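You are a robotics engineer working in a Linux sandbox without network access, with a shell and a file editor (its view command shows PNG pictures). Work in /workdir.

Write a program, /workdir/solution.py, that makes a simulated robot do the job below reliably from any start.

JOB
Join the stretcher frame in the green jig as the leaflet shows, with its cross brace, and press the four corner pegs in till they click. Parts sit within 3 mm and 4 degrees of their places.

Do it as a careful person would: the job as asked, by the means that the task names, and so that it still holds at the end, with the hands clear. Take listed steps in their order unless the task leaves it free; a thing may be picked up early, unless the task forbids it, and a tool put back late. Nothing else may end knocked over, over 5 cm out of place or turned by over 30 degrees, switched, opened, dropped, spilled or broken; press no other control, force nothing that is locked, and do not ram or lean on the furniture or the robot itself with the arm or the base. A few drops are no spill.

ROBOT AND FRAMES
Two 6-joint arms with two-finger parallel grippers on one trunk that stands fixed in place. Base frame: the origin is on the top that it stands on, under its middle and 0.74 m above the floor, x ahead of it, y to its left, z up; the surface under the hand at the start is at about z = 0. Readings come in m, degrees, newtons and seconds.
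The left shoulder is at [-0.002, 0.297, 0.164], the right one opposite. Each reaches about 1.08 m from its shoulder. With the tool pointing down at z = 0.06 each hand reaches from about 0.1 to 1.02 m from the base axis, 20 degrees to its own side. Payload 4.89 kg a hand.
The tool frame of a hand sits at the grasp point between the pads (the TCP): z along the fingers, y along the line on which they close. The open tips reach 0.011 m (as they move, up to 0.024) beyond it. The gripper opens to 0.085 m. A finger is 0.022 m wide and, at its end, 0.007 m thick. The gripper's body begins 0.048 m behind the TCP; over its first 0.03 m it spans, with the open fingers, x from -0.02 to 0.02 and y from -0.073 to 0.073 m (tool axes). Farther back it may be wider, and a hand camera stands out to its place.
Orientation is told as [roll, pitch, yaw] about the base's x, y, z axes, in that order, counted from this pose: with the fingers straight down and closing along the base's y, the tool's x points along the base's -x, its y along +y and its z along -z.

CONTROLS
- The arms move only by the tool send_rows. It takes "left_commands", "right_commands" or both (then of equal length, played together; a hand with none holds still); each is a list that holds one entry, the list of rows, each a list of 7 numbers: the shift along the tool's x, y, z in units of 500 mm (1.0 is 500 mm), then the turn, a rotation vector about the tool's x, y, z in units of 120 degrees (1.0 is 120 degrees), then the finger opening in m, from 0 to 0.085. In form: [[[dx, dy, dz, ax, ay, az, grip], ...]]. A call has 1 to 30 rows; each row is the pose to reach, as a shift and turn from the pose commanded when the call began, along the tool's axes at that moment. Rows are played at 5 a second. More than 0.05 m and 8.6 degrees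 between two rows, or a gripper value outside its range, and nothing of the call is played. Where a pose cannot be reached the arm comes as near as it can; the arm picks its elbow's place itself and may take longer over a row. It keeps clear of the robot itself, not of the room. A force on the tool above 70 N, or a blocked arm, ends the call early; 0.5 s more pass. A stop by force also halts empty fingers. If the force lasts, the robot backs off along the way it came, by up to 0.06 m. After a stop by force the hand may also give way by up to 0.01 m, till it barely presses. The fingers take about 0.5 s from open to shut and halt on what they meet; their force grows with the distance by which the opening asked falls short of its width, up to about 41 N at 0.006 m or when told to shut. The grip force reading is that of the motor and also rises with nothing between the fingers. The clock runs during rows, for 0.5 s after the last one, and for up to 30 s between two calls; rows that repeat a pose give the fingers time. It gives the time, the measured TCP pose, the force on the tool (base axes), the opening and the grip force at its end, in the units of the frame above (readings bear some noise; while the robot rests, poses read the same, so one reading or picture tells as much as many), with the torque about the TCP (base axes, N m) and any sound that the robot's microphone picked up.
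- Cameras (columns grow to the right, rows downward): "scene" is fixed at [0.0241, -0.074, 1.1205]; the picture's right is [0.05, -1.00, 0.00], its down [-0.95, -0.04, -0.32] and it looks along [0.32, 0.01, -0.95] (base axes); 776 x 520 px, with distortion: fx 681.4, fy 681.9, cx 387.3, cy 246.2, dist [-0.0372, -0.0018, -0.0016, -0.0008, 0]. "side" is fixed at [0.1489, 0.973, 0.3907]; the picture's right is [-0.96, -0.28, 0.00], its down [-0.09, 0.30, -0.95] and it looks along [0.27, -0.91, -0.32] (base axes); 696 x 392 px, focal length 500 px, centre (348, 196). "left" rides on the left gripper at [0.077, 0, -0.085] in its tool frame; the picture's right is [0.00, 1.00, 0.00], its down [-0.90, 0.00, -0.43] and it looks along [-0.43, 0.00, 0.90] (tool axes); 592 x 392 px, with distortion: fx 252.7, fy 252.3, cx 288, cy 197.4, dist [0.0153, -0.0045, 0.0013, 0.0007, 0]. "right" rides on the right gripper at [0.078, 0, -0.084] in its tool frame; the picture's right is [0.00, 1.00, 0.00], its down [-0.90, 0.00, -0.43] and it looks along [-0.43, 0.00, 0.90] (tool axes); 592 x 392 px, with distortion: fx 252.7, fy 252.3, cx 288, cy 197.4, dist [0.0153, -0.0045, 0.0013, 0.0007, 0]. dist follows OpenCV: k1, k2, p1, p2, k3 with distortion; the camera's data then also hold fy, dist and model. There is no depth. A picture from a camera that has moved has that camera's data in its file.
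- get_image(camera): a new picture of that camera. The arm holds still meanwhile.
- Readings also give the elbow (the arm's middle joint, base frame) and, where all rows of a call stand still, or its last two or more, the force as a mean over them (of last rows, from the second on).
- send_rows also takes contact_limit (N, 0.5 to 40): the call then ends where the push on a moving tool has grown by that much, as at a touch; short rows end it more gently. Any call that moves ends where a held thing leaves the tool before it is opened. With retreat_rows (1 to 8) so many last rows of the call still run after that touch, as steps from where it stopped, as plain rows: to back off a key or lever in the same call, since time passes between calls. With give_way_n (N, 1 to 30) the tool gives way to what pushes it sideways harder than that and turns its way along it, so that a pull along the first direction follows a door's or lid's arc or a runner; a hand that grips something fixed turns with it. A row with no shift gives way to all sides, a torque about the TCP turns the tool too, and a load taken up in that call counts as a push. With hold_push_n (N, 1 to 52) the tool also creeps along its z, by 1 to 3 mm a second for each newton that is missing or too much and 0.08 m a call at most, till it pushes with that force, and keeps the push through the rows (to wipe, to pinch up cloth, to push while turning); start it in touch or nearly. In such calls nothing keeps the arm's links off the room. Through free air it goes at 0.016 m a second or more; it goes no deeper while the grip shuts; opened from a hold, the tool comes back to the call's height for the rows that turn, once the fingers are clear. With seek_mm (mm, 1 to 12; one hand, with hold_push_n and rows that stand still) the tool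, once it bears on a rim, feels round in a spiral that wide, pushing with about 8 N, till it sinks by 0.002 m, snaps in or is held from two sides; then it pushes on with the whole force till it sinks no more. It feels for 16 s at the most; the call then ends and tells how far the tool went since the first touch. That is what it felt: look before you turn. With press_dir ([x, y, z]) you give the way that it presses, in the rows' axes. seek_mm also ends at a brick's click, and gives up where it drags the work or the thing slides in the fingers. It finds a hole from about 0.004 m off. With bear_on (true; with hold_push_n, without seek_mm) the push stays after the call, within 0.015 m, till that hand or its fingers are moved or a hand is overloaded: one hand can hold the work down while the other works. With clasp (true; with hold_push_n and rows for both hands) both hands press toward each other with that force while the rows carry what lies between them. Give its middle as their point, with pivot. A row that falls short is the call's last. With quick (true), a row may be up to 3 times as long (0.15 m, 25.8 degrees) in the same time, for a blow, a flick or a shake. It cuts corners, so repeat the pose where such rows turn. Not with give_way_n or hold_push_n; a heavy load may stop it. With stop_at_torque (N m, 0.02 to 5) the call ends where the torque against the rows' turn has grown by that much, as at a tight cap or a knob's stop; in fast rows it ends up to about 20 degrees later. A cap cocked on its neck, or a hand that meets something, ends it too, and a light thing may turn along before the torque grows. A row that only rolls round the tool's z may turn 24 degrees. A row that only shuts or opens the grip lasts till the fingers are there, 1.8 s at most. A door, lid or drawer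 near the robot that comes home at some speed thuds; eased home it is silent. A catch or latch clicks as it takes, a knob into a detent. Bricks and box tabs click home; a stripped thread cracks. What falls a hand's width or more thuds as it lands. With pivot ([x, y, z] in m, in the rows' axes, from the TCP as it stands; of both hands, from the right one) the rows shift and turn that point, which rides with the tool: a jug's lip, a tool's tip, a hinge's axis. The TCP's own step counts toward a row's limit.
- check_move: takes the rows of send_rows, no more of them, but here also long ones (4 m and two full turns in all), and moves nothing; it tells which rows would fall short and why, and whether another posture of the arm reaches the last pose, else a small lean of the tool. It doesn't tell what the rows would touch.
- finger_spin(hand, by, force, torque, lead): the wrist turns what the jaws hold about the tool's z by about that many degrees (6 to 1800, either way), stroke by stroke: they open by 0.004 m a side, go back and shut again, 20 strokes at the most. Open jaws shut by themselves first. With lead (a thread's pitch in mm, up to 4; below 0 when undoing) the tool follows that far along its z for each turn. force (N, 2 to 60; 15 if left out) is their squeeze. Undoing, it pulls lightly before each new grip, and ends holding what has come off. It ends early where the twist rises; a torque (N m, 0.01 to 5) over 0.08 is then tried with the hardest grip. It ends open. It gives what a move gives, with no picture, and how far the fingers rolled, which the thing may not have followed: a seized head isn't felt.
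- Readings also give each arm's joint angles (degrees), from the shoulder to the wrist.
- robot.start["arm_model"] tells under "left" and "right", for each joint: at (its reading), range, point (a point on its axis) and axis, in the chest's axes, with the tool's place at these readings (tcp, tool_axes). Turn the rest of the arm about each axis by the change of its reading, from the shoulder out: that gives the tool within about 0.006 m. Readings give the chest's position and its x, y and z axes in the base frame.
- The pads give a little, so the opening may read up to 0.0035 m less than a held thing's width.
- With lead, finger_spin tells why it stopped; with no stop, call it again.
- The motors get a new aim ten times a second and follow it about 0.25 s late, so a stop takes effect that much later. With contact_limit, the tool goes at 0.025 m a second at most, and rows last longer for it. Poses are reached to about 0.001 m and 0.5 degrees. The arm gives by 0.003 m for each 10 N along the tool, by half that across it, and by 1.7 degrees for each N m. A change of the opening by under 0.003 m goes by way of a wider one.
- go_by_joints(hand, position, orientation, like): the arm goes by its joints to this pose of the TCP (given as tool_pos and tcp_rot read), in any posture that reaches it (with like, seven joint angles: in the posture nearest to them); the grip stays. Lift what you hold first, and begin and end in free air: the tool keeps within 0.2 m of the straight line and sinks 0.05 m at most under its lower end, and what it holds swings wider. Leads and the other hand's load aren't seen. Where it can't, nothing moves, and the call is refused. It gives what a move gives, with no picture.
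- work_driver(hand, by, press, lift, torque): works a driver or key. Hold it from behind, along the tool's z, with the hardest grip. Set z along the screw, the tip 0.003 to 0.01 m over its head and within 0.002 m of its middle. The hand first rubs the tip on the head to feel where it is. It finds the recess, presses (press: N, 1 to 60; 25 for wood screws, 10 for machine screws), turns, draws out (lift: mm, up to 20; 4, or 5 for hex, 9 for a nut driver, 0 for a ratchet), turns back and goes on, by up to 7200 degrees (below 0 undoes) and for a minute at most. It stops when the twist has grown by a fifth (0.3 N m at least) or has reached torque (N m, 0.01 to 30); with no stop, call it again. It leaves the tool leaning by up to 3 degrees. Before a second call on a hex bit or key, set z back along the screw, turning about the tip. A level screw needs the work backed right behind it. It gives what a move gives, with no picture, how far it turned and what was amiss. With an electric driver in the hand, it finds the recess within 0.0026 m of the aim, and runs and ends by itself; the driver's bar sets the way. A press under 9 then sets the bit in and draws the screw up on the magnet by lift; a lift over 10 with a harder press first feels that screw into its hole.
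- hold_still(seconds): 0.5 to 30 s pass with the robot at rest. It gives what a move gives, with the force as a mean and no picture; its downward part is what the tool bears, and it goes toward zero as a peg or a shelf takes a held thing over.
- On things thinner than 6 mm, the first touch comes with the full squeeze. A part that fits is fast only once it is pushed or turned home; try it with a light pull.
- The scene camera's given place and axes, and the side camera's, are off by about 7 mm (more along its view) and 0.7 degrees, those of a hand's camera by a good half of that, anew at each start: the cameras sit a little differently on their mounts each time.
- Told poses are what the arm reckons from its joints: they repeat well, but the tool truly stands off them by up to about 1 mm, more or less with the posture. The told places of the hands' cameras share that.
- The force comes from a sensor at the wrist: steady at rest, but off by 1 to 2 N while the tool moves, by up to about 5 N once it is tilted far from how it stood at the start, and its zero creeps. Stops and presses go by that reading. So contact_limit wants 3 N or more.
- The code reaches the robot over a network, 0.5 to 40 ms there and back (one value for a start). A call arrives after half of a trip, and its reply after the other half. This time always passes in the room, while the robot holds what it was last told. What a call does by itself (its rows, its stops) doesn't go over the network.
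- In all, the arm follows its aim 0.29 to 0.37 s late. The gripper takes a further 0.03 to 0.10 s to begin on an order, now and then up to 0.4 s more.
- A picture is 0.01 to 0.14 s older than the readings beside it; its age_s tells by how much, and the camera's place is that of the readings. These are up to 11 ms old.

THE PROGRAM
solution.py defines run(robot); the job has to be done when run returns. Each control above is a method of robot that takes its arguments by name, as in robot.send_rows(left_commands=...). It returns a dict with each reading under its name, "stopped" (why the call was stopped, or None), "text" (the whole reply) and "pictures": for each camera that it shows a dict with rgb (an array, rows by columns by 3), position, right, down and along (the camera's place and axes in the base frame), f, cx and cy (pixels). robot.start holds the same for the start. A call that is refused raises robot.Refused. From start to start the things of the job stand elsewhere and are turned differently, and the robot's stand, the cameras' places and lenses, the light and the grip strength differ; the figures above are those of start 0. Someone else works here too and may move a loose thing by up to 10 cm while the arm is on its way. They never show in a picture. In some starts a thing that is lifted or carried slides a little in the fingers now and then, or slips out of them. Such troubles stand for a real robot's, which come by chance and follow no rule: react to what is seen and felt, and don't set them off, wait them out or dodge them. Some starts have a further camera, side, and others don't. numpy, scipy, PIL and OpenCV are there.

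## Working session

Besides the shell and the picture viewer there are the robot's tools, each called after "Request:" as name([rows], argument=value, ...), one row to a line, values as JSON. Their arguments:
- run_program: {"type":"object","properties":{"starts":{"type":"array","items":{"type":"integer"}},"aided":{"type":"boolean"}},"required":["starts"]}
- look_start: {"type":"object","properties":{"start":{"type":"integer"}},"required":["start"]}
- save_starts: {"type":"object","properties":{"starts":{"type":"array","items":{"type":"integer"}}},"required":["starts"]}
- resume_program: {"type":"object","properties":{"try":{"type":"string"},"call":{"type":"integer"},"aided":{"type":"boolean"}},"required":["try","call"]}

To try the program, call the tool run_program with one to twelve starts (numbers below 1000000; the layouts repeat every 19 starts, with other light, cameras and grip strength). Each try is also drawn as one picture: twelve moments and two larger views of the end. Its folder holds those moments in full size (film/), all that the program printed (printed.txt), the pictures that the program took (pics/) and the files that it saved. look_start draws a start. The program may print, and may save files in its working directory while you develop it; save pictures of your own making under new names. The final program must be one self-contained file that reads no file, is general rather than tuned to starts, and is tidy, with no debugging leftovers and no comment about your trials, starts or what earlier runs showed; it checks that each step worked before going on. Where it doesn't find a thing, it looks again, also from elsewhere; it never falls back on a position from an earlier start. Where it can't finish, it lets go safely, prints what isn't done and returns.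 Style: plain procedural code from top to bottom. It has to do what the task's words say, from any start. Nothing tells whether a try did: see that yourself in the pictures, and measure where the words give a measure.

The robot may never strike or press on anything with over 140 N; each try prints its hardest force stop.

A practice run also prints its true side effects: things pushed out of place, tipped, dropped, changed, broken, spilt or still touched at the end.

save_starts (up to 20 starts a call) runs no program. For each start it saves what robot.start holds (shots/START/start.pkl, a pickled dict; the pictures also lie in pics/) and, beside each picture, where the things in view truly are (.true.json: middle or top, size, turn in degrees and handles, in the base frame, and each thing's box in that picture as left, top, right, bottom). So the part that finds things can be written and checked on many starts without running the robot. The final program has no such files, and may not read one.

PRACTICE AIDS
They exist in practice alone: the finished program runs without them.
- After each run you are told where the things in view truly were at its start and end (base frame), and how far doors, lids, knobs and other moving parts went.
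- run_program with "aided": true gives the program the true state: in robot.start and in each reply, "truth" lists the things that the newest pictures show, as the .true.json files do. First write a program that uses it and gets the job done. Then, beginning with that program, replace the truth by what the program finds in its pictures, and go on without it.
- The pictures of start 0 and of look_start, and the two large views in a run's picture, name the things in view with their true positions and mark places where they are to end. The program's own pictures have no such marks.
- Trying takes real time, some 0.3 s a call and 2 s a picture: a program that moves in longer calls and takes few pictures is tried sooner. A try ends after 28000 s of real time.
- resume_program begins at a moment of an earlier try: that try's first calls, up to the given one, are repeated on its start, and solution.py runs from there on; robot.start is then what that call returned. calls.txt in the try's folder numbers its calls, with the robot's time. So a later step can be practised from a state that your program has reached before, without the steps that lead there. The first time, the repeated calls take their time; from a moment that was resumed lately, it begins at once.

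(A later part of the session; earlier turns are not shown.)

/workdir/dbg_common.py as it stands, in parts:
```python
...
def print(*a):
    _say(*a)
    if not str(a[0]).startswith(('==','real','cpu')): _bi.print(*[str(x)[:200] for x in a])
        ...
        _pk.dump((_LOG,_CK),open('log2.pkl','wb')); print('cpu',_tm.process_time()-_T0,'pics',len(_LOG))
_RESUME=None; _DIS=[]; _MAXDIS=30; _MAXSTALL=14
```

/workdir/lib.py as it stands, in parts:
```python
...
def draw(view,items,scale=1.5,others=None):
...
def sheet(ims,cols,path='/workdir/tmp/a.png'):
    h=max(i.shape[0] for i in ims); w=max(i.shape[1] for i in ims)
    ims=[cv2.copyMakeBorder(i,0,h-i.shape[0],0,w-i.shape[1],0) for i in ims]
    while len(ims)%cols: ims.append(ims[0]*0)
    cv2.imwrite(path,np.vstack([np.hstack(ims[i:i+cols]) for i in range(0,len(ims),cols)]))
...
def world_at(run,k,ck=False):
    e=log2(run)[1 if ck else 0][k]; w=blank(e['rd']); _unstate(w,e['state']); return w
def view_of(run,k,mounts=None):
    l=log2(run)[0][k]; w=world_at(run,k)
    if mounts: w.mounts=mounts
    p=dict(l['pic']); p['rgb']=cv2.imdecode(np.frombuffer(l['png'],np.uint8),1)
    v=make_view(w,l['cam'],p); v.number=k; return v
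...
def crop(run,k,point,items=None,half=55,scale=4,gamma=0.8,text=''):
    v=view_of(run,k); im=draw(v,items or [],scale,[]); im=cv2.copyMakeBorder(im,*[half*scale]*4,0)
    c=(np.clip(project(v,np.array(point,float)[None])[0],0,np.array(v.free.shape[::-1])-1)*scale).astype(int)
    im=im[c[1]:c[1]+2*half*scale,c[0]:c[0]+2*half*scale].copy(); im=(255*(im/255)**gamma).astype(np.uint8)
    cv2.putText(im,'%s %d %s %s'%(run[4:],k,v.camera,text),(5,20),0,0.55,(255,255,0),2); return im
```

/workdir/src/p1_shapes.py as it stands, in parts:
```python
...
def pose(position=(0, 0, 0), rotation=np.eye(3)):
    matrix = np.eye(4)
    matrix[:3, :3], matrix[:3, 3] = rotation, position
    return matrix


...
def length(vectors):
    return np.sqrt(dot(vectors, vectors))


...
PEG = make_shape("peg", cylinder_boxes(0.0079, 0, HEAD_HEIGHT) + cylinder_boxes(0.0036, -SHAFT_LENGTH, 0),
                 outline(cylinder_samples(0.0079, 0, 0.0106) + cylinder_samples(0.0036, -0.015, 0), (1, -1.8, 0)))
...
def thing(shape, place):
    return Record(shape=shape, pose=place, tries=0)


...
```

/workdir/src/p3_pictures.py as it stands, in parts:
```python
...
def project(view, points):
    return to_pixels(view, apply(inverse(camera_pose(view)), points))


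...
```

```bash
cd /workdir && cat src/p8_*.py; cat lib.py; cat ed.py; cat pl.sh an.sh
```

```text
# ---------------------------------------------------------------- joining the frame

MOST_STEPS, MOST_FAILURES, HOVER, PEG_STANDING = 120, 3, 0.022, 0.007
SEATS = {LONG_BAR.name: [shift(0, y * (CORNER_Y + 0.0001), BAR_HEIGHT / 2) for y in (-1, 1)],
         BRACE.name: [shift(0, 0, BAR_HEIGHT / 2) @ turn("z", 90)],
         SHORT_BAR.name: [shift(x * CORNER_X, 0, BAR_HEIGHT / 2) @ turn("z", 90) for x in (-1, 1)],
         PEG.name: [shift(x * CORNER_X, y * CORNER_Y, BAR_HEIGHT) for x, y in product((-1, 1), repeat=2)]}
JOINTS = {LONG_BAR.name: (-CORNER_X - 0.0002, 0, CORNER_X + 0.0002), SHORT_BAR.name: (-CORNER_Y, CORNER_Y)}
FRAME_FROM_CLOSE = np.array([0.004, 0.004, 0.0006, 0.003, 0.003, 0.02])
IN_ITS_SEAT = np.array([0.0006, 0.0006, FIXED, FIXED, FIXED, 0.005])
BAR_NUDGES = ((0, 0), (0.7, 0), (-0.7, 0), (0, 0.7), (0, -0.7), (1, 1), (-1, -1), (1, -1), (-1, 1))
PEG_NUDGES = ((0, 0), (1.2, 0), (-1.2, 0), (0, 1), (0, -1), (2.4, 0), (-2.4, 0))


def free_seats(world, shape):
    """The seats for that shape, relative to the jig, in which no part sits yet."""
    return [seat for seat in SEATS[shape.name] if not any(part.seat is seat for part in world.joined)]


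def next_shape(world):
    return next((shape for shape, _ in PART_COUNTS if free_seats(world, shape)), None)


def is_seated(world, part, seat, may_stand=0.0):
    """Whether the part is in the seat, or at most by may_stand above it."""
    error = to_twist(nearest_turn(inverse(world.jig.pose @ seat) @ part.pose, np.eye(4)))
    error[2] -= np.clip(error[2], 0, may_stand)
    if part.shape is PEG:
        return length(error[:3]) < 0.0025 and part.pose[2, 2] > 0.985
    return length(error[:3]) < 0.0025 and np.degrees(length(error[3:])) < 2.5


def landing(frame, shape, seat):
    """The seat's pose, moved to suit the bars that are there. The frame is the jig and the joined parts."""
    if shape is LONG_BAR:
        return frame[0].pose @ seat
    back = inverse(frame[0].pose @ seat)
    joints = np.array([apply(back @ bar.pose, (x, 0, 0)) for bar in frame for x in JOINTS.get(bar.shape.name, ())])
    ends = [joints[length(joints[:, :2] - (x, 0)) < 0.01].mean(axis=0)
            for x in ((0,) if shape is PEG else (-CORNER_Y, CORNER_Y))]
    skew = np.degrees((ends[-1][1] - ends[0][1]) / (2 * CORNER_Y))
    return frame[0].pose @ seat @ shift(*np.mean(ends, axis=0)[:2]) @ turn("z", skew)


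def follow_the_jig(world, views):
    """Brings the pose of the jig, with all that is in it, up to date."""
    frame = [world.jig, *world.joined]
    adjust(views, frame, frame + world.loose, [(frame, ON_ITS_FACE * 0.3)], (6, 4, 3, 2))
    if agreement(views, world.jig, frame + world.loose)[0] < 0.4:
        views = [*views, take_view(world, "scene")]
        moved = nearest_turn(find_jig(views).pose, world.jig.pose) @ inverse(world.jig.pose)
        for item in frame:
            item.pose = moved @ item.pose
        adjust(views, frame, frame, [(frame, ON_ITS_FACE)], (14, 9, 6, 4, 3, 2))


def aim(world, hand, seat, spin):
    """Hovers over the seat till part and frame line up in one picture. Returns the tool's pose for the seat."""
    held = world.held[hand]
    for _ in range(4):
        view = measure_held(world, hand)
        frame = [thing(item.shape, item.pose) for item in (world.jig, *world.joined)]
        others = [*frame, *world.loose, thing(held.shape, view.pose @ held.pose)]
        adjust([view], frame, others, [(frame, FRAME_FROM_CLOSE)], (6, 4, 3, 2))
        dbg("frame", tw(inverse(world.jig.pose) @ frame[0].pose), np.round([agreement([view], item, others) for item in frame], 2).tolist())
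        matches = np.array([agreement([view], item, others) for item in frame])
        if matches[:, 0] @ matches[:, 1] < 0.4 * matches[:, 1].sum() or apart(frame[0].pose, world.jig.pose)[0] > 0.003:
            follow_the_jig(world, [view])
            raise Setback("the jig is not where it was")
        if held.shape is PEG:
            adjust([view], frame[1:], others, [([bar], IN_ITS_SEAT) for bar in frame if bar.shape is SHORT_BAR], (3, 2))
        tool = landing(frame, held.shape, seat) @ spin @ inverse(held.pose)
        distance, angle = apart(view.pose, shift(z=HOVER) @ tool)
        dbg("correction", tw(inverse(view.pose) @ shift(z=HOVER) @ tool))
        if distance > 0.003 or angle > 1.5:
            costs, _ = access_costs(world, hand, held.shape, grasp_of(held), tool[None], known_things(world))
            if np.isinf(costs[0]):
                raise Setback("the %s has slid in the fingers" % held.shape.name)
        move_exactly(world, hand, shift(z=HOVER) @ tool)
        if distance < 0.003 and angle < 1.5:
            return tool
    raise Setback("the %s does not line up" % held.shape.name)


def lower(world, hand, tool, force):
    """Lowers the tool to the pose, or till it meets that force. Returns how far above the pose it ends."""
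    move_straight(world, hand, shift(z=-0.002) @ tool, step=0.003, contact_limit=force)
    dbg("lowered", ((tool_pose(world, hand) - tool)[:3, 3] * 1000).round(1), world.readings[hand + "_ft_force"], world.readings[hand + "_moment"], str(world.readings["stopped"])[:18], world.readings.get("heard"))
    if world.held[hand] and not is_gripping(world, hand, world.held[hand].width):
        raise Setback("the %s has slipped" % world.held[hand].shape.name)
    return tool_pose(world, hand)[2, 3] - tool[2, 3]


def set_in(world, hand, seat, spin):
    """Lowers the held part into its seat, trying a little to each side where it meets a rim."""
    is_peg = world.held[hand].shape is PEG
    for ahead, aside in PEG_NUDGES if is_peg else BAR_NUDGES:
        tool = aim(world, hand, seat, spin)
        tool = pose((ahead * np.cross(UP, tool[:3, 1]) + aside * tool[:3, 1]) / 1000) @ tool
        move_exactly(world, hand, shift(z=HOVER - 0.003) @ tool)
        if lower(world, hand, tool, 8 if is_peg else TOUCH) < (0.0105 if is_peg else 0.0035):
            return tool
        move_straight(world, hand, shift(z=HOVER) @ tool, step=0.01)
    world.frame_in_doubt, world.held[hand].failures = True, MOST_FAILURES
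    raise Setback("the %s does not go into its seat" % world.held[hand].shape.name)


def press_peg(world, peg):
    """Presses on the peg's head with closed fingers till it clicks or is felt to be home."""
    hand, tool = plan_press(world, apply(peg.pose, (0, 0, HEAD_HEIGHT)), known_things(world, peg))
    world.opening[hand] = 0.0
    travel(world, hand, over(tool), [tool])
    move_exactly(world, hand, shift(z=0.016) @ tool)
    for force in (14, 19, 26):
        world.heard = ""
        height = lower(world, hand, shift(z=-0.008) @ tool, force) - 0.008
        peg.clicked = peg.clicked or "snap" in world.heard
        if peg.clicked or (height < 0.0005 and force > 14):
            break
        move_straight(world, hand, shift(z=height + 0.006) @ tool)
    rise(world, hand)
    return peg.clicked or height < 0.0005


def add_to_frame(world, part, seat):
    """Notes that the part sits in that seat, and presses it home if it is a peg."""
    place = landing([world.jig, *world.joined], part.shape, seat)
    part.pose, part.seat = nearest_turn(place, part.pose), seat
    part.clicked, part.home = part.shape is PEG and "snap" in world.heard, part.shape is not PEG
    world.loose = [other for other in world.loose if other is not part]
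    world.joined.append(part)
    world.frame_in_doubt = True
    rise_both(world)
    part.home = part.home or press_peg(world, part)


def join_held(world, hand, seat, access):
    spin = pose(rotation=(inverse(world.jig.pose @ seat) @ access.pose)[:3, :3])
    tool, world.heard = world.jig.pose @ seat @ spin @ access.grasp.pose, ""
    dbg("place", hand, seat[:3, 3], "cost %.1f" % access.cost, access.opening, postures_for(hand, tool).round())
    travel(world, hand, over(tool), [tool])
    move_freely(world, hand, shift(z=HOVER) @ tool)
    set_in(world, hand, seat, spin)
    add_to_frame(world, let_go(world, hand, access.opening), seat)


def is_pinned(world, part):
    """Whether a peg has clicked home at the part."""
    return any(peg.clicked and box_distance(apply(inverse(part.pose), peg.pose[:3, 3]), part.shape.bounds[None]) < 0.005
               for peg in world.joined)


def check_frame(world):
    """Measures the joined parts from two sides. One that is not in its seat counts as loose again."""
    views = []
    for _ in range(2):
        views.append(look_at(world, patch(world.jig.pose, 0.125, 0.1), 0.19, views))
    follow_the_jig(world, views)
    frame = [world.jig, *world.joined]
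    adjust(views, frame, frame + world.loose, [([view], POSE_SPREAD * 2) for view in views], (3, 2))
    for part in world.joined[::-1]:
        trial, others = thing(part.shape, part.pose), known_things(world, part)
        share, count = refit(views, trial, others, ANY_WAY * 0.2, (6, 4, 3, 2))
        seat = world.jig.pose @ part.seat  # dbg(
        dbg("check", views[0].number, part.shape.name, "%.2f" % share, count, tw(inverse(seat) @ nearest_turn(trial.pose, seat)))
        if not (is_pinned(world, part) or part.home and share > 0.45 and is_seated(world, trial, part.seat)):
            world.joined, part.pose = [other for other in world.joined if other is not part], trial.pose
            world.loose.append(part)
            print("A %s is not in its seat." % part.shape.name)
        elif part.shape is not PEG:
            refit(views, part, others, IN_ITS_SEAT * (3, 3, 1, 1, 1, 3), (3, 2))
    world.frame_in_doubt = False


def lies_in_the_jig(world, part):
    points = apply(inverse(world.jig.pose) @ part.pose, part.shape.surface)
    return box_distance(points, box(0.13, 0.105, (0, 0.1))[None]).min() < 0


def fetch_part(world, shape, seats, places):
    """Picks up a part of that shape, or first one that lies in the jig in the way."""
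    wanted = [part for part in world.loose if part.shape is shape or lies_in_the_jig(world, part)]
    if not wanted:
        return search_everywhere(world, shape)
    part = look_closely(world, min(wanted, key=lambda part: part.tries - 100 * lies_in_the_jig(world, part)
                                   + length(part.pose[:3, 3] - world.jig.pose[:3, 3])))
    if part is None:
        return None
    for seat in seats:
        if part.shape is shape and is_seated(world, part, seat, 0.011 * (shape is PEG)) and part.tries < 4:
            world.heard = ""
            return add_to_frame(world, part, seat)
    return pick_up(world, part, places if part.shape is shape else [])


def take_next_step(world, shape):
    """Fetches a part of that shape, or brings the one that is held nearer to being joined."""
    seats = free_seats(world, shape)
    places = [world.jig.pose @ seat @ shift(z=PEG_STANDING * (shape is PEG)) for seat in seats]
    hand = next((hand for hand in HANDS if world.held[hand]), None)
    if hand is None and world.lost:
        return search_for_lost(world)
    if hand is None:
        return fetch_part(world, shape, seats, places)
    held = world.held[hand]
    held.failures += 1
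    if held.shape is not shape or held.failures > MOST_FAILURES:
        return put_down(world, hand)
    measure_held(world, hand)
    access = best_access(world, hand, shape, grasp_of(held), places, known_things(world))
    if access:
        return join_held(world, hand, seats[access.place], access)
    takings = accesses(world, OTHER[hand], shape, places, known_things(world))
    meeting = plan_meeting(world, hand, shape, grasp_of(held), takings)
    return hand_over(world, hand, meeting) if meeting else put_down(world, hand)


def withdraw(world):
    """Lays down what is still held, and takes both hands away from the work."""
    for hand in HANDS * 2:
        try:
            rise_both(world)
            if world.held[hand]:
                put_down(world, hand)
            if apart(tool_pose(world, hand), arm_links(hand, RESTING)[0][0])[0] > 0.02:
                go_to_posture(world, hand, RESTING)
        except (Setback, world.robot.Refused) as trouble:
            print("While withdrawing: %s." % trouble)


def run(robot):
    world = Record(robot=robot, readings=robot.start, opening=dict.fromkeys(HANDS, WIDE_OPEN),
                   held=dict.fromkeys(HANDS), heard="", joined=[], loose=[], lost=[], room_margin=0.035,
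                   calibration=[], surveyed=False, frame_in_doubt=False)
    world.mounts = {camera: told_mount(world, camera) for camera in (*HANDS, "scene")}
    restore(world)  # dbg(
    troubled = False
    for _ in range(MOST_STEPS):
        checkpoint(world)  # dbg(
        try:
            if troubled:
                recover(world)
            troubled = False
            if not world.calibration:
                world.calibration = learn_the_room(world)
            elif not world.surveyed:
                survey(world, world.calibration, 0.3)
                world.surveyed = True
            elif world.frame_in_doubt and not any(world.held.values()):
                check_frame(world)
            elif next_shape(world):
                take_next_step(world, next_shape(world))
            else:
                break
        except (Setback, robot.Refused, ValueError) as trouble:
            print("Setback: %s." % trouble)
            dbg(_tb.format_exc() if not isinstance(trouble, Setback) else "")
            troubled = True
    withdraw(world)
    for shape, count in PART_COUNTS:
        if free_seats(world, shape):
            print("Not done: %d of %d %ss not joined." % (len(free_seats(world, shape)), count, shape.name))
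    if not next_shape(world):
        print("The frame is joined, and its four pegs are pressed home.")import glob as _g
exec(''.join(open(f).read() for f in sorted(_g.glob('/workdir/src/p*.py'))))
np.set_printoptions(precision=4,suppress=True,linewidth=200)
def blank(readings):
    return Record(robot=None,readings=readings,opening={h:0.085 for h in HANDS},held={h:None for h in HANDS},heard='',mounts={},joined=[],loose=[],lost=[],room_margin=0.015)
def draw(view,items,scale=1.5,others=None):
    im=np.clip(view.rgb[:,:,::-1]*(0.6+0.4*view.free[...,None]),0,255).astype(np.uint8)
    im=cv2.resize(im,None,fx=scale,fy=scale,interpolation=cv2.INTER_CUBIC)
    for it in items:
        m=match_edges(view,it,items if others is None else others,2)
        if not m: continue
        px=project(view,apply(it.pose,m.points)); ok=m.trust*np.exp(-(m.offsets/1.3)**4)>0.5
        for p,o in zip(px,ok): cv2.circle(im,tuple(((p+0.5)*scale-0.5).round().astype(int).tolist()),1,(255,255,0) if o else (0,0,255),-1)
    return im
def sheet(ims,cols,path='/workdir/tmp/a.png'):
    h=max(i.shape[0] for i in ims); w=max(i.shape[1] for i in ims)
    ims=[cv2.copyMakeBorder(i,0,h-i.shape[0],0,w-i.shape[1],0) for i in ims]
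    while len(ims)%cols: ims.append(ims[0]*0)
    cv2.imwrite(path,np.vstack([np.hstack(ims[i:i+cols]) for i in range(0,len(ims),cols)]))
import pickle,time,truth as TR
def load(path):
    L,mounts,poses,rw,fw=pickle.load(open(path+'/log.pkl','rb'))[:5]
    w=blank(None); w.mounts={k:Record(pose=p) for k,p in mounts.items()}
    w.jig=thing(JIG,poses['jig']); w.board=thing(BOARD,poses['board']); w.leaflet=thing(LEAFLET,poses['leaflet']); w.right_wall=rw; w.far_wall=fw
    V=[]
    for k,l in enumerate(L):
        w.readings=l['rd']; p=dict(l['pic']); p['rgb']=cv2.imdecode(np.frombuffer(l['png'],np.uint8),1)
        V.append(make_view(w,l['cam'],p)); V[-1].number=k
    return w,V
NAMES={'long bar':'long stretcher bar','short bar':'short stretcher bar','cross brace':'cross brace','peg':'corner peg'}
def compare(parts,s):
    T=[t for t in TR.truth(s%19) if t['name'] in NAMES.values()]
    for p in parts:
        c=apply(p.pose,p.shape.bounds.mean(0)); t=min(T,key=lambda t:length(c-t['centre'])+(t['name']!=NAMES[p.shape.name])*0.01); t['hit']=1
        e=(c-t['centre'])*1000; tilt=np.degrees(np.arccos(np.clip(p.pose[2,2],-1,1)))
        bad=length(e)>3 or abs(tilt-t['tilt'])>8 or t['name']!=NAMES[p.shape.name]
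        print('  ','BAD' if bad else '   ',p.shape.name,c.round(3),'err',e.round(1),'tilt',round(tilt),t['tilt'],'fit',round(getattr(p,'fit',0),2))
    for t in T:
        if 'hit' not in t: print('   MISSED',t['name'],t['centre'],t['tilt'])
def true_world(s):
    st=TR.start(s); w=blank(st); w.lost=[]; T=TR.truth(s); g=lambda n:[t for t in T if t['name']==n]
    w.robot=Record(start=st); w.mounts={c:told_mount(w,c) for c in st['pictures']}
    b=np.array((g('stretcher work board') or [dict(centre=[.359,.098,0])])[0]['centre']); l=(g('stretcher leaflet') or [dict(centre=[.634,.133])])[0]['centre']; j=g('stretcher jig')[0]
    w.board=thing(BOARD,shift(b[0],b[1],.014)); w.jig=thing(JIG,shift(*j['centre'][:2],.034)@turn('z',j['yaw']))
    w.leaflet=thing(LEAFLET,shift(l[0]-.0965,l[1],.005)@turn('y',30)); w.right_wall=b[1]-.635; w.far_wall=b[0]+.375
    for t in T:
        for sh,_ in PART_COUNTS:
            if NAMES[sh.name]!=t['name']: continue
            P=shift(*t['centre'])@turn('z',t['yaw']); opts=[P@turn(a,k*t['tilt']) for a in ('x','y') for k in (1,-1)]
            if sh is PEG: opts=[o@shift(z=.0025) for o in opts]
            if t['tilt']==90: opts=opts[:2]
            def bad(o): return abs(distance_to_things(apply(o,sh.surface),[w.board,w.jig]).min())
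            p=thing(sh,min(opts,key=bad)); lay_flat(w,p); p.true=t; w.loose.append(p)
    return w

_SH={s.name:s for s in (LONG_BAR,SHORT_BAR,BRACE,PEG,JIG,BOARD,LEAFLET)}
_pk=pickle
_d=open('/workdir/dbg_common.py').read()
exec(_d[_d.index('def tw('):_d.index('def _rd(')])
_cache={}
def log2(run):
    if run not in _cache: _cache[run]=pickle.load(open('/workdir/runs/%s/log2.pkl'%run,'rb'))
    return _cache[run]
def world_at(run,k,ck=False):
    e=log2(run)[1 if ck else 0][k]; w=blank(e['rd']); _unstate(w,e['state']); return w
def view_of(run,k,mounts=None):
    l=log2(run)[0][k]; w=world_at(run,k)
    if mounts: w.mounts=mounts
    p=dict(l['pic']); p['rgb']=cv2.imdecode(np.frombuffer(l['png'],np.uint8),1)
    v=make_view(w,l['cam'],p); v.number=k; return v
def things_at(run,k):
    w=world_at(run,k)
    return [x for x in [w.board,w.jig]+w.joined+w.loose if x]+[thing(h.shape,tool_pose(w,n)@h.pose) for n,h in w.held.items() if h]
def show(run,ks,cols=2,scale=1.3,marks=True):
    ims=[]
    for k in ks:
        im=draw(view_of(run,k),things_at(run,k) if marks else [],scale); cv2.putText(im,str(k),(5,20),0,0.7,(255,255,255),2); ims.append(im)
    sheet(ims,cols)
def dbg(*a): print('   ',*a)
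def crop(run,k,point,items=None,half=55,scale=4,gamma=0.8,text=''):
    v=view_of(run,k); im=draw(v,items or [],scale,[]); im=cv2.copyMakeBorder(im,*[half*scale]*4,0)
    c=(np.clip(project(v,np.array(point,float)[None])[0],0,np.array(v.free.shape[::-1])-1)*scale).astype(int)
    im=im[c[1]:c[1]+2*half*scale,c[0]:c[0]+2*half*scale].copy(); im=(255*(im/255)**gamma).astype(np.uint8)
    cv2.putText(im,'%s %d %s %s'%(run[4:],k,v.camera,text),(5,20),0,0.55,(255,255,0),2); return im
def sub(p,a,b):
    import glob
    p=glob.glob('/workdir/src/'+p+'*.py')[0] if len(p)==2 else '/workdir/'+p
    s=open(p).read(); assert s.count(a)==1,(p,s.count(a),a); open(p,'w').write(s.replace(a,b))
def func(p,name,new):
    import glob,re
    p=glob.glob('/workdir/src/'+p+'*.py')[0]; s=open(p).read()
    i=s.index('def %s('%name); m=re.search(r'\n\n\n|\Z',s[i:]); j=i+m.start()
    new=new.strip('\n')
    open(p,'w').write(s[:i]+new+s[j:] if new else s[:i]+s[j+3:])
#!/bin/bash
# compact log
grep -vE '^   \[[0-9]+\] (check|frame|$)' $(ls runs/$1/dbg.txt runs/$1/printed.txt 2>/dev/null | head -1) | sed -E 's/; the commanded pose.*//; s/the force on the tool changed by as much as was asked/touch/; s/; another posture.*//; s/ +/ /g; s/checkpoint/ck/' | cut -c1-${2:-190}
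#!/bin/bash
# anomalies in a batch
for d in runs/$1_start*; do r=$(basename $d); echo "--- $r"; ./pl.sh $r ${2:-170} | grep -E 'Setback|PLAY|DISAGREES|HEARD|forgot|doubtful|not confirmed|searched|drag|put down|left the|not in its|Not done|While|grip gap|Error|stopped in row.*blocked'; done
```

```bash
cd /workdir && sed -i 's/_MAXSTALL=14/_MAXSTALL=30/' dbg_common.py && ls runs | tail -14 && grep -n -A42 'pick cross brace' runs/015_start15/printed.txt | cut -c1-200 | sed -E 's/ +/ /g; s/; the commanded pose.*//' | head -75
```

```text
013_start5
014_start0
015_start1
015_start11
015_start13
015_start15
015_start16
015_start17
015_start18
015_start2
015_start3
015_start5
015_start8
015_start9
38: [244] pick cross brace [0.249 0.5508 0.009 ] [ 0. -0. -1.] fit 0.92 left cost 1.2 0.036
39- [256] hover 0.83 50 mm [ 0.2 -0.1 0. ] deg [0. 0. 0.1]
40-== checkpoint 9 t 267.1 cpu 28 pics 34 joined 2 loose 6 {'left': 'cross brace'}
41- [267] held 34 [0.86 0.78 0.53 0.77] 27 mm [-0.3 0.1 0.5] deg [ 0.1 -0.1 0.1]
42- [267] meet [ 0.1872 -0.052 0.2565] [[ 54. -13. 148. 197. 83. -138.]] [[ 9. 15. 118. 12. 34. 15.]]
43- [295] held 35 [0.68 0.73 0.73 0.67] 26 mm [2.6 0.1 4.4] deg [0. 6.3 0.1]
44- [295] taker sees 0.90 42 mm [-0.8 0.7 0.3] deg [-0.3 -0.4 -0.1]
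45- [298] taker sees 0.97 29 mm [-0.6 0.1 -0.1] deg [ 0. -0.4 -0.1]
46- [302] forces [-0.9, -0.3, 0.2] [-1.9, -2.7, -1.9]
47-== checkpoint 10 t 315.7 cpu 30 pics 38 joined 2 loose 6 {'right': 'cross brace'}
48- [316] held 38 [0.77 0.71 0.68 0.6 ] 14 mm [-2.1 -0.1 0.1] deg [ 0. -0.2 -0.2]
49- [316] place right [0. 0. 0.009] cost 0.4 0.036 [[ 55. 22. 109. 131. 90. 57.]]
50- [326] held 39 [0.61 0.56 0.53 0.68] 15 mm [6.5 0.2 2.3] deg [-0. 10.3 0. ]
51- [326] frame mm [ 1. 0. -0.1] deg [-0. 0.1 -0. ] [[0.86, 80.0], [0.93, 97.0], [0.0, 0.0]]
52- [326] correction mm [-2.5 1.1 -3.4] deg [ -0.1 -10.3 0.4]
53- [330] held 40 [0.65 0.61 0.35 0.62] 12 mm [-0.6 0. -0.6] deg [-0. -1.5 -0. ]
54- [330] frame mm [ 0.7 0.3 -0.1] deg [-0. -0. 0.1] [[0.8, 74.0], [0.89, 107.0], [0.0, 0.0]]
55- [330] correction mm [ 0.8 -0.3 0.3] deg [0.3 1.6 0.4]
56- [333] held 41 [0.65 0.53 0.57 0.63] 14 mm [-0.2 -0.1 0.2] deg [-0. -0.4 -0. ]
57- [333] frame mm [0.7 0.3 0. ] deg [ 0. -0. 0.] [[0.81, 76.0], [0.92, 107.0], [0.0, 0.0]]
58- [333] correction mm [-0.9 -0.4 -0.1] deg [-0.1 0.4 -0.1]
59- [343] lowered [-0.4 0. 1.7] [0.6, -0.6, 1.1] [0.08, 0.13, 0.01] stopped in row 9 ( None
60-== checkpoint 11 t 345.8 cpu 31 pics 42 joined 3 loose 6 {}
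61- [363] check 42 cross brace 0.87 84 mm [-1.1 -0.3 -0.5] deg [-0. 0.6 -0.1]
62- [363] check 42 long bar 0.91 202 mm [-0.1 0. -0.2] deg [-0.7 0.1 -0.2]
63- [363] check 42 long bar 0.97 204 mm [ 0.5 0.1 -0.2] deg [ 0.5 -0. 0.1]
64-== checkpoint 12 t 363.1 cpu 32 pics 44 joined 3 loose 6 {}
65- [371] pick short bar [ 0.3093 -0.1037 0.023 ] [ 0. -0. 1.] fit 0.95 right cost 0.2 0.046
66- [378] hover 0.99 62 mm [-0.4 0.2 0. ] deg [-0. -0. 0.]
67-== checkpoint 13 t 388.3 cpu 36 pics 47 joined 3 loose 5 {'right': 'short bar'}
68- [388] held 47 [0.91 0.83 0.83 0.81] 25 mm [ 0. 0.3 -0.3] deg [-0.2 -0.9 0.1]
69- [388] place right [-0.111 0. 0.009] cost 0.1 0.046 [[ 43. 12. 122. 134. 89. 45.]]
70- [400] held 48 [0.92 0.83 0.84 0.78] 25 mm [ 0. -0. -0.1] deg [-0. 0.7 0. ]
71- [400] frame mm [0.6 0.6 0.5] deg [-0. -0. 0.1] [[0.81, 42.0], [0.97, 30.0], [0.84, 16.0], [0.38, 37.0]]
72- [400] correction mm [ 1.2 0.9 -0.4] deg [-0.3 -1. -0. ]
73- [410] lowered [-0.4 -0.7 -0.3] [-0.6, -0.5, 0.7] [0.12, -0.1, 0.01] stopped in row 9 ( None
74-== checkpoint 14 t 413.0 cpu 36 pics 49 joined 4 loose 5 {}
75- [428] check 49 short bar 0.91 155 mm [ 0.5 0.6 -0.4] deg [ 0.7 0. -0.1]
76- [428] check 49 cross brace 0.86 84 mm [-1.3 -0.4 0.2] deg [ 0.1 1.3 -0.3]
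77- [428] check 49 long bar 0.87 163 mm [ 0.2 -0. -0.5] deg [-0.6 0.1 -0.1]
78- [428] check 49 long bar 0.96 162 mm [ 0.6 0.1 -0.4] deg [ 0.5 -0.1 0.1]
79-== checkpoint 15 t 427.6 cpu 37 pics 51 joined 4 loose 5 {}
80- [436] pick short bar [ 0.3031 -0.2048 0.023 ] [ 0. -0. 1.] fit 0.95 left cost 0.8 0.046
--
181: [813] pick cross brace [0.3267 0.1104 0.0486] [ 0.05 -0.01 1. ] fit 0.91 left cost 0.7 0.036
182- [823] hover 0.96 42 mm [-0.1 -0.1 0.1] deg [ 0. -0.1 -0. ]
183-== checkpoint 32 t 832.8 cpu 67 pics 91 joined 7 loose 1 {'left': 'cross brace'}
184- [833] held 91 [0.87 0.79 0.77 0.77] 14 mm [-0. -0.2 1.1] deg [0.3 0.9 0.1]
185- [833] place left [0. 0. 0.009] cost 0.1 0.036 [[ 32. 1. 136. 137. 90. 30.]]
186- [836] held 92 [0.87 0.79 0.76 0.75] 14 mm [ 0.1 -0. 0.8] deg [-0. 1. 0.]
187- [836] frame mm [-0.1 0.3 0.5] deg [-0.1 0. 0.1] [[0.54, 40.0], [0.95, 42.0], [0.0, 0.0], [0.98, 30.0], [0.9, 35.0], [0.0, 0.0], [1.0, 7.0], [1.0, 14.0]]
188- [836] correction mm [ 0.5 1.1 -1.7] deg [ 0.4 -1.4 -0.2]
189- [846] lowered [-0. -0.4 -0.9] [-0.4, 0.4, 2.4] [-0.02, 0.27, -0.12] None None
190-== checkpoint 33 t 849.0 cpu 68 pics 93 joined 8 loose 1 {}
191- [860] check 93 cross brace 0.90 84 mm [ 0.6 -0.7 -0. ] deg [-0.2 0.1 0. ]
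192- [860] check 93 peg 0.99 48 mm [ 1. 0.2 -0.9] deg [ 0.5 -0.7 0.1]
193- [860] check 93 peg 0.99 49 mm [ 0.2 0.5 -1.1] deg [ 0.5 0.9 -0.2]
194- [860] check 93 peg 1.00 48 mm [ 0.1 0.2 -0.6] deg [0.2 0.6 0.1]
195- [860] check 93 short bar 0.91 136 mm [-0.1 -0.6 -0. ] deg [-0.1 0.1 0.1]
196- [860] check 93 short bar 0.89 124 mm [ 0.9 0.4 -0.2] deg [ 1.8 -0.1 -0.1]
197- [860] check 93 long bar 0.84 126 mm [ 0.8 -0. -0.2] deg [-0.9 -0.2 -0.2]
198- [860] check 93 long bar 0.93 118 mm [ 0.8 0.3 -0.3] deg [ 0.7 -0. -0.1]
199-== checkpoint 34 t 859.8 cpu 68 pics 95 joined 8 loose 1 {}
200- [873] pick peg [ 0.372 -0.3291 0.0074] [ 1. -0. -0.] fit 0.80 right cost 0.9 0.022
201- [891] hover 0.87 32 mm [-0. 0.6 -0.4] deg [-0.1 -0. 0. ]
202-== checkpoint 35 t 902.7 cpu 71 pics 98 joined 8 loose 0 {'right': 'peg'}
203- [903] held 98 [1.03 0.73 0.64 0.78] 17 mm [-0.1 0.5 -0. ] deg [-0.1 0.1 0.1]
204- [903] meet [0.1871 0.0703 0.2027] [[ 30. 4. 122. 93. 31. 37.]] [[ 66. -22. 135. 131. 114. 24.]]
205- [915] held 99 [1.03 0.75 0.69 0.8 ] 16 mm [ 0. -0. 0.] deg [-0. 0.1 -0. ]
206- [915] taker sees 0.81 34 mm [ 0.9 -0.3 0.1] deg [-0. -0.3 -0. ]
207- [919] taker sees 0.80 36 mm [ 0. 0.1 -0.4] deg [-0.3 -0.5 -0. ]
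208- [923] forces [-0.3, -0.4, 0.2] [-1.9, -0.9, -1.8]
209-== checkpoint 36 t 932.4 cpu 73 pics 102 joined 8 loose 0 {'left': 'peg'}
210- [932] held 102 [0.97 0.74 0.59 0.57] 23 mm [-0.1 0. 0.2] deg [ 0.1 -0.1 0. ]
211- [932] place left [ 0.111 -0.0855 0.018 ] cost 0.0 0.03 [[ 11. -0. 133. 133. 90. -6.]]
```

```bash
cd /workdir && for d in runs/015_start*; do r=$(basename $d); echo "--- $r"; grep -E '\] held ' $d/printed.txt | python -c "
import sys,re
for l in sys.stdin:
    m=re.search(r'held (\d+) \[(.*?)\] (\d+) mm \[(.*?)\] deg \[(.*?)\]',l)
    mm=[float(x) for x in m.group(4).split()]; dg=[float(x) for x in m.group(5).split()]
    if max(map(abs,mm))>1.5 or max(map(abs,dg))>2.5: print(' '.join(l.split()))
"; done
```

```text
--- 015_start1
--- 015_start11
[296] held 33 [0.97 0.89 0.77 0.66] 36 mm [0.2 0. 1. ] deg [0. 3.4 0. ]
[474] held 52 [0.63 0.44 0.71 0.69] 12 mm [-2.3 0.1 0.7] deg [-0. 1.5 0. ]
--- 015_start13
[363] held 42 [0.19 0.44 0.44 0.45] 18 mm [31. -0. 7.] deg [-0.1 30. 0.5]
[412] held 50 [0.25 0.41 0.4 0.42] 16 mm [30.4 -0.2 5.8] deg [-0.1 16.3 -0.1]
--- 015_start15
[295] held 35 [0.68 0.73 0.73 0.67] 26 mm [2.6 0.1 4.4] deg [0. 6.3 0.1]
[316] held 38 [0.77 0.71 0.68 0.6 ] 14 mm [-2.1 -0.1 0.1] deg [ 0. -0.2 -0.2]
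[326] held 39 [0.61 0.56 0.53 0.68] 15 mm [6.5 0.2 2.3] deg [-0. 10.3 0. ]
[465] held 55 [0.91 0.81 0.8 0.82] 25 mm [-0.3 -0.1 2.4] deg [-0. 1.9 -0.1]
--- 015_start16
[433] held 50 [0.66 0.6 0.67 0.56] 23 mm [ 0.5 -0.1 4.8] deg [-0. 4.1 -0.2]
[439] held 51 [0.89 0.83 0.82 0.81] 23 mm [ 0.1 -0.1 -2.3] deg [-0. -1.7 -0. ]
--- 015_start17
[423] held 49 [0.71 0.63 0.66 0.6 ] 25 mm [ 0.4 -0.8 2. ] deg [0.2 1.5 0.3]
--- 015_start18
--- 015_start2
[692] held 78 [0.85 0.6 0.64 0.69] 19 mm [-0.5 -0.3 0.1] deg [-0.4 -0.3 45. ]
--- 015_start3
[299] held 35 [0.77 0.65 0.67 0.79] 17 mm [2.8 0.2 2.7] deg [-0. -5. 0.1]
[302] held 36 [0.76 0.77 0.76 0.69] 17 mm [-3.3 -0. 1.4] deg [-0. 6.2 0. ]
[306] held 37 [0.77 0.8 0.78 0.76] 17 mm [-2.6 0. 4.4] deg [-0. 7.7 -0. ]
[611] held 68 [0.62 0.64 0.58 0.67] 28 mm [-8.6 0.2 9. ] deg [-0. 18.1 -0. ]
--- 015_start5
--- 015_start8
--- 015_start9
```

```bash
cd /workdir && cat > tmp/v1.py <<'E'
from lib import *
r='015_start15'
ims=[]
for k,nx in ((34,35),(35,36),(38,39),(39,40)):
    v=view_of(r,k); w=world_at(r,nx); h=w.held[v.camera]
    im=draw(v,[thing(h.shape,v.pose@h.pose)],1.4,[]); cv2.putText(im,str(k),(5,20),0,0.7,(255,255,255),2); ims.append(im)
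sheet(ims,2)
E
python tmp/v1.py
```

```text
(no output)
```

View /workdir/tmp/a.png

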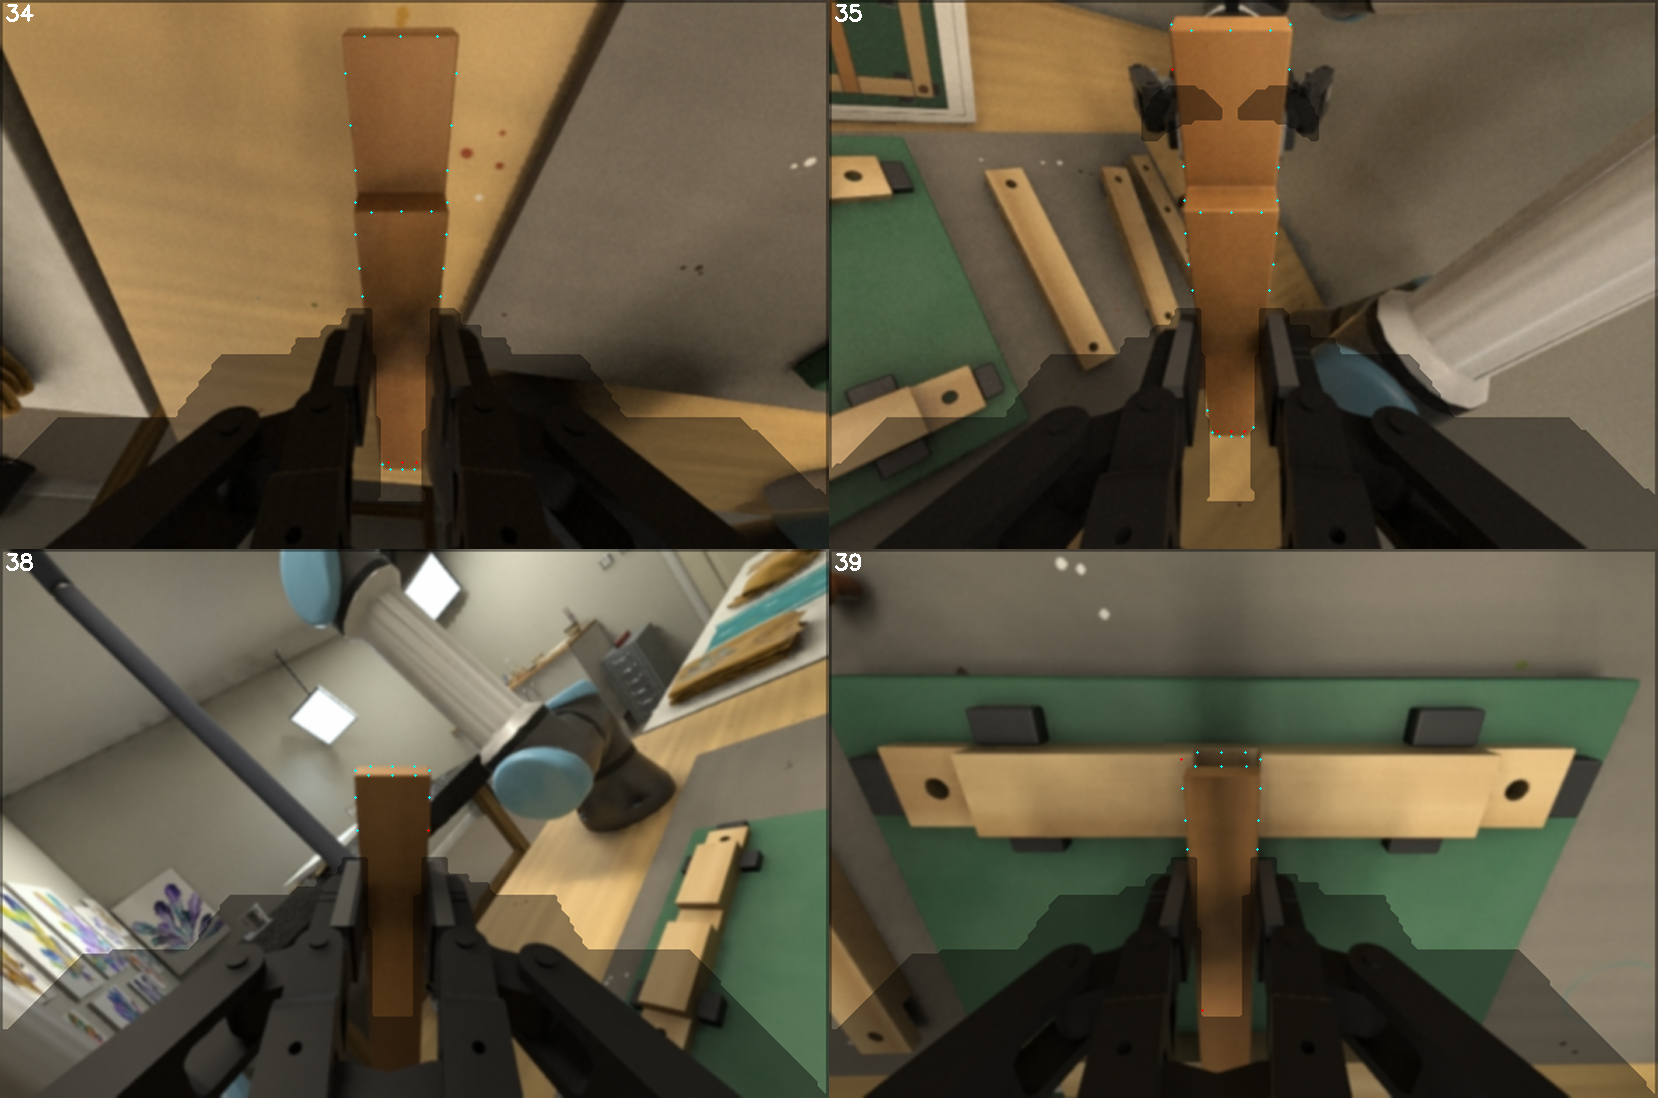

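```bash
cd /workdir && cat > tmp/v2.py <<'E'
from lib import *
ims=[]
r='015_start3'
for k in (67,68,69):
    v=view_of(r,k); h=world_at(r,67).held[v.camera]
    p=thing(h.shape,v.pose@h.pose); ims.append(crop(r,k,p.pose[:3,3],[p],half=45,scale=4))
for k in (62,63,65,66):
    w=world_at(r,67,); 
    ws=world_at(r,k); pegs=[p for p in ws.loose+ws.lost if p.shape is PEG]
    v=view_of(r,k); c=min(pegs,key=lambda p:length(project(v,p.pose[None,:3,3])[0]-(288,130)))
    ims.append(crop(r,k,c.pose[:3,3],[c],half=30,scale=6))
r='015_start5'
for k in (75,76,79,80,83):
    ims.append(crop(r,k,(0.491,-0.229,0.02),[],half=30,scale=6))
sheet(ims,4)
E
python tmp/v2.py; ./pl.sh 015_start5 150 | sed -n '95,175p'
```

```text
 [677] held 69 [1.02 0.77 0.68 0.5 ] 28 mm [-0.1 0.3 0.2] deg [-0.3 -0.2 0.2]
 [677] place left [-0.111 -0.0855 0.018 ] cost 0.1 0.03 [[ 28. 7. 130. 147. 89. -3.]]
 [684] held 70 [1.05 0.8 0.73 0.64] 23 mm [-0.1 -0. 0.2] deg [ 0. -0.2 -0. ]
 [684] correction mm [ 1.2 0.5 -0.4] deg [-0.2 -0.1 -0.4]
 [694] lowered [-0.1 -0.5 3.9] [0.3, -0.6, -1.7] [0.02, -0.02, 0.03] stopped in row 9 ( None
 [705] lowered [-0.4 -0.8 8.4] [0.7, -0.1, 0.5] [-0.05, 0.09, -0.01] stopped in row 9 ( snap
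== ck 25 t 707.0 cpu 61 pics 71 joined 7 loose 1 {}
== ck 26 t 718.7 cpu 62 pics 73 joined 7 loose 1 {}
 [732] doubtful peg [ 0.4913 -0.2293 0.0214] [1. 0. 0.] 0.69
 [732] searched for peg [ 0.5118 -0.3098 0.03 ] found
== ck 27 t 732.0 cpu 63 pics 75 joined 7 loose 2 {}
 [743] not confirmed peg [ 0.4913 -0.2293 0.0214] None 75
== ck 28 t 743.3 cpu 64 pics 77 joined 7 loose 1 {}
 [757] found peg [ 0.4915 -0.2295 0.0214] [1. 0. 0.] 0.78
 [757] searched for peg [ 0.4913 -0.2293 0.0214] found
== ck 29 t 757.1 cpu 65 pics 79 joined 7 loose 2 {}
 [767] not confirmed peg [ 0.4915 -0.2295 0.0214] None 79
== ck 30 t 766.6 cpu 66 pics 81 joined 7 loose 1 {}
 [774] found peg [ 0.4916 -0.2289 0.0214] [ 1. -0. 0.] 0.76
 [774] searched for peg [ 0.4915 -0.2295 0.0214] found
== ck 31 t 774.4 cpu 67 pics 83 joined 7 loose 2 {}
 [790] not confirmed peg [ 0.4916 -0.2289 0.0214] None 83
== ck 32 t 790.2 cpu 68 pics 85 joined 7 loose 1 {}
 [804] found peg [ 0.4913 -0.2291 0.0206] [0.94 0. 0.33] 0.90
 [804] searched for peg [ 0.4916 -0.2289 0.0214] found
== ck 33 t 803.5 cpu 69 pics 87 joined 7 loose 2 {}
 [812] not confirmed peg [ 0.4913 -0.2291 0.0206] None 87
== ck 34 t 812.5 cpu 70 pics 89 joined 7 loose 1 {}
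 [821] doubtful peg [ 0.4914 -0.229 0.0214] [ 1. -0. 0.] 0.69
 [821] searched for peg [ 0.4913 -0.2291 0.0206] found
== ck 35 t 820.8 cpu 71 pics 91 joined 7 loose 2 {}
 [837] not confirmed peg [ 0.4914 -0.229 0.0214] None 91
== ck 36 t 836.7 cpu 72 pics 93 joined 7 loose 1 {}
 [850] doubtful peg [ 0.4909 -0.2277 0.0244] [-0.02 -0.46 -0.89] 0.68
 [850] searched for peg [ 0.4914 -0.229 0.0214] found
== ck 37 t 850.1 cpu 73 pics 95 joined 7 loose 2 {}
 [860] not confirmed peg [ 0.4909 -0.2277 0.0244] None 95
real 1180 {'get_image': (97, 129), 'check_move': (113, 84), 'send_rows': (313, 869), 'hold_still': (2, 3)} 21:09:04
cpu 73.65840899300001 pics 97
Traceback (most recent call last):
 File "solution.py", line 1955, in run
 try: _run(_Timed(robot))
 ~~~~^^^^^^^^^^^^^^^
 File "solution.py", line 1851, in run
 ck(world) # dbg(
 ~~~~~~~~~~^^^^^^^
 File "solution.py", line 1914, in ck
 if len(_CK)>_MAXSTALL and len(_CK[-_MAXSTALL]['state']['joined'])>=len(world.joined): raise RuntimeError('stalled')
 ^^^^^^^^^^^^^^^^^^^^^^^^^^^^^
RuntimeError: stalled
```

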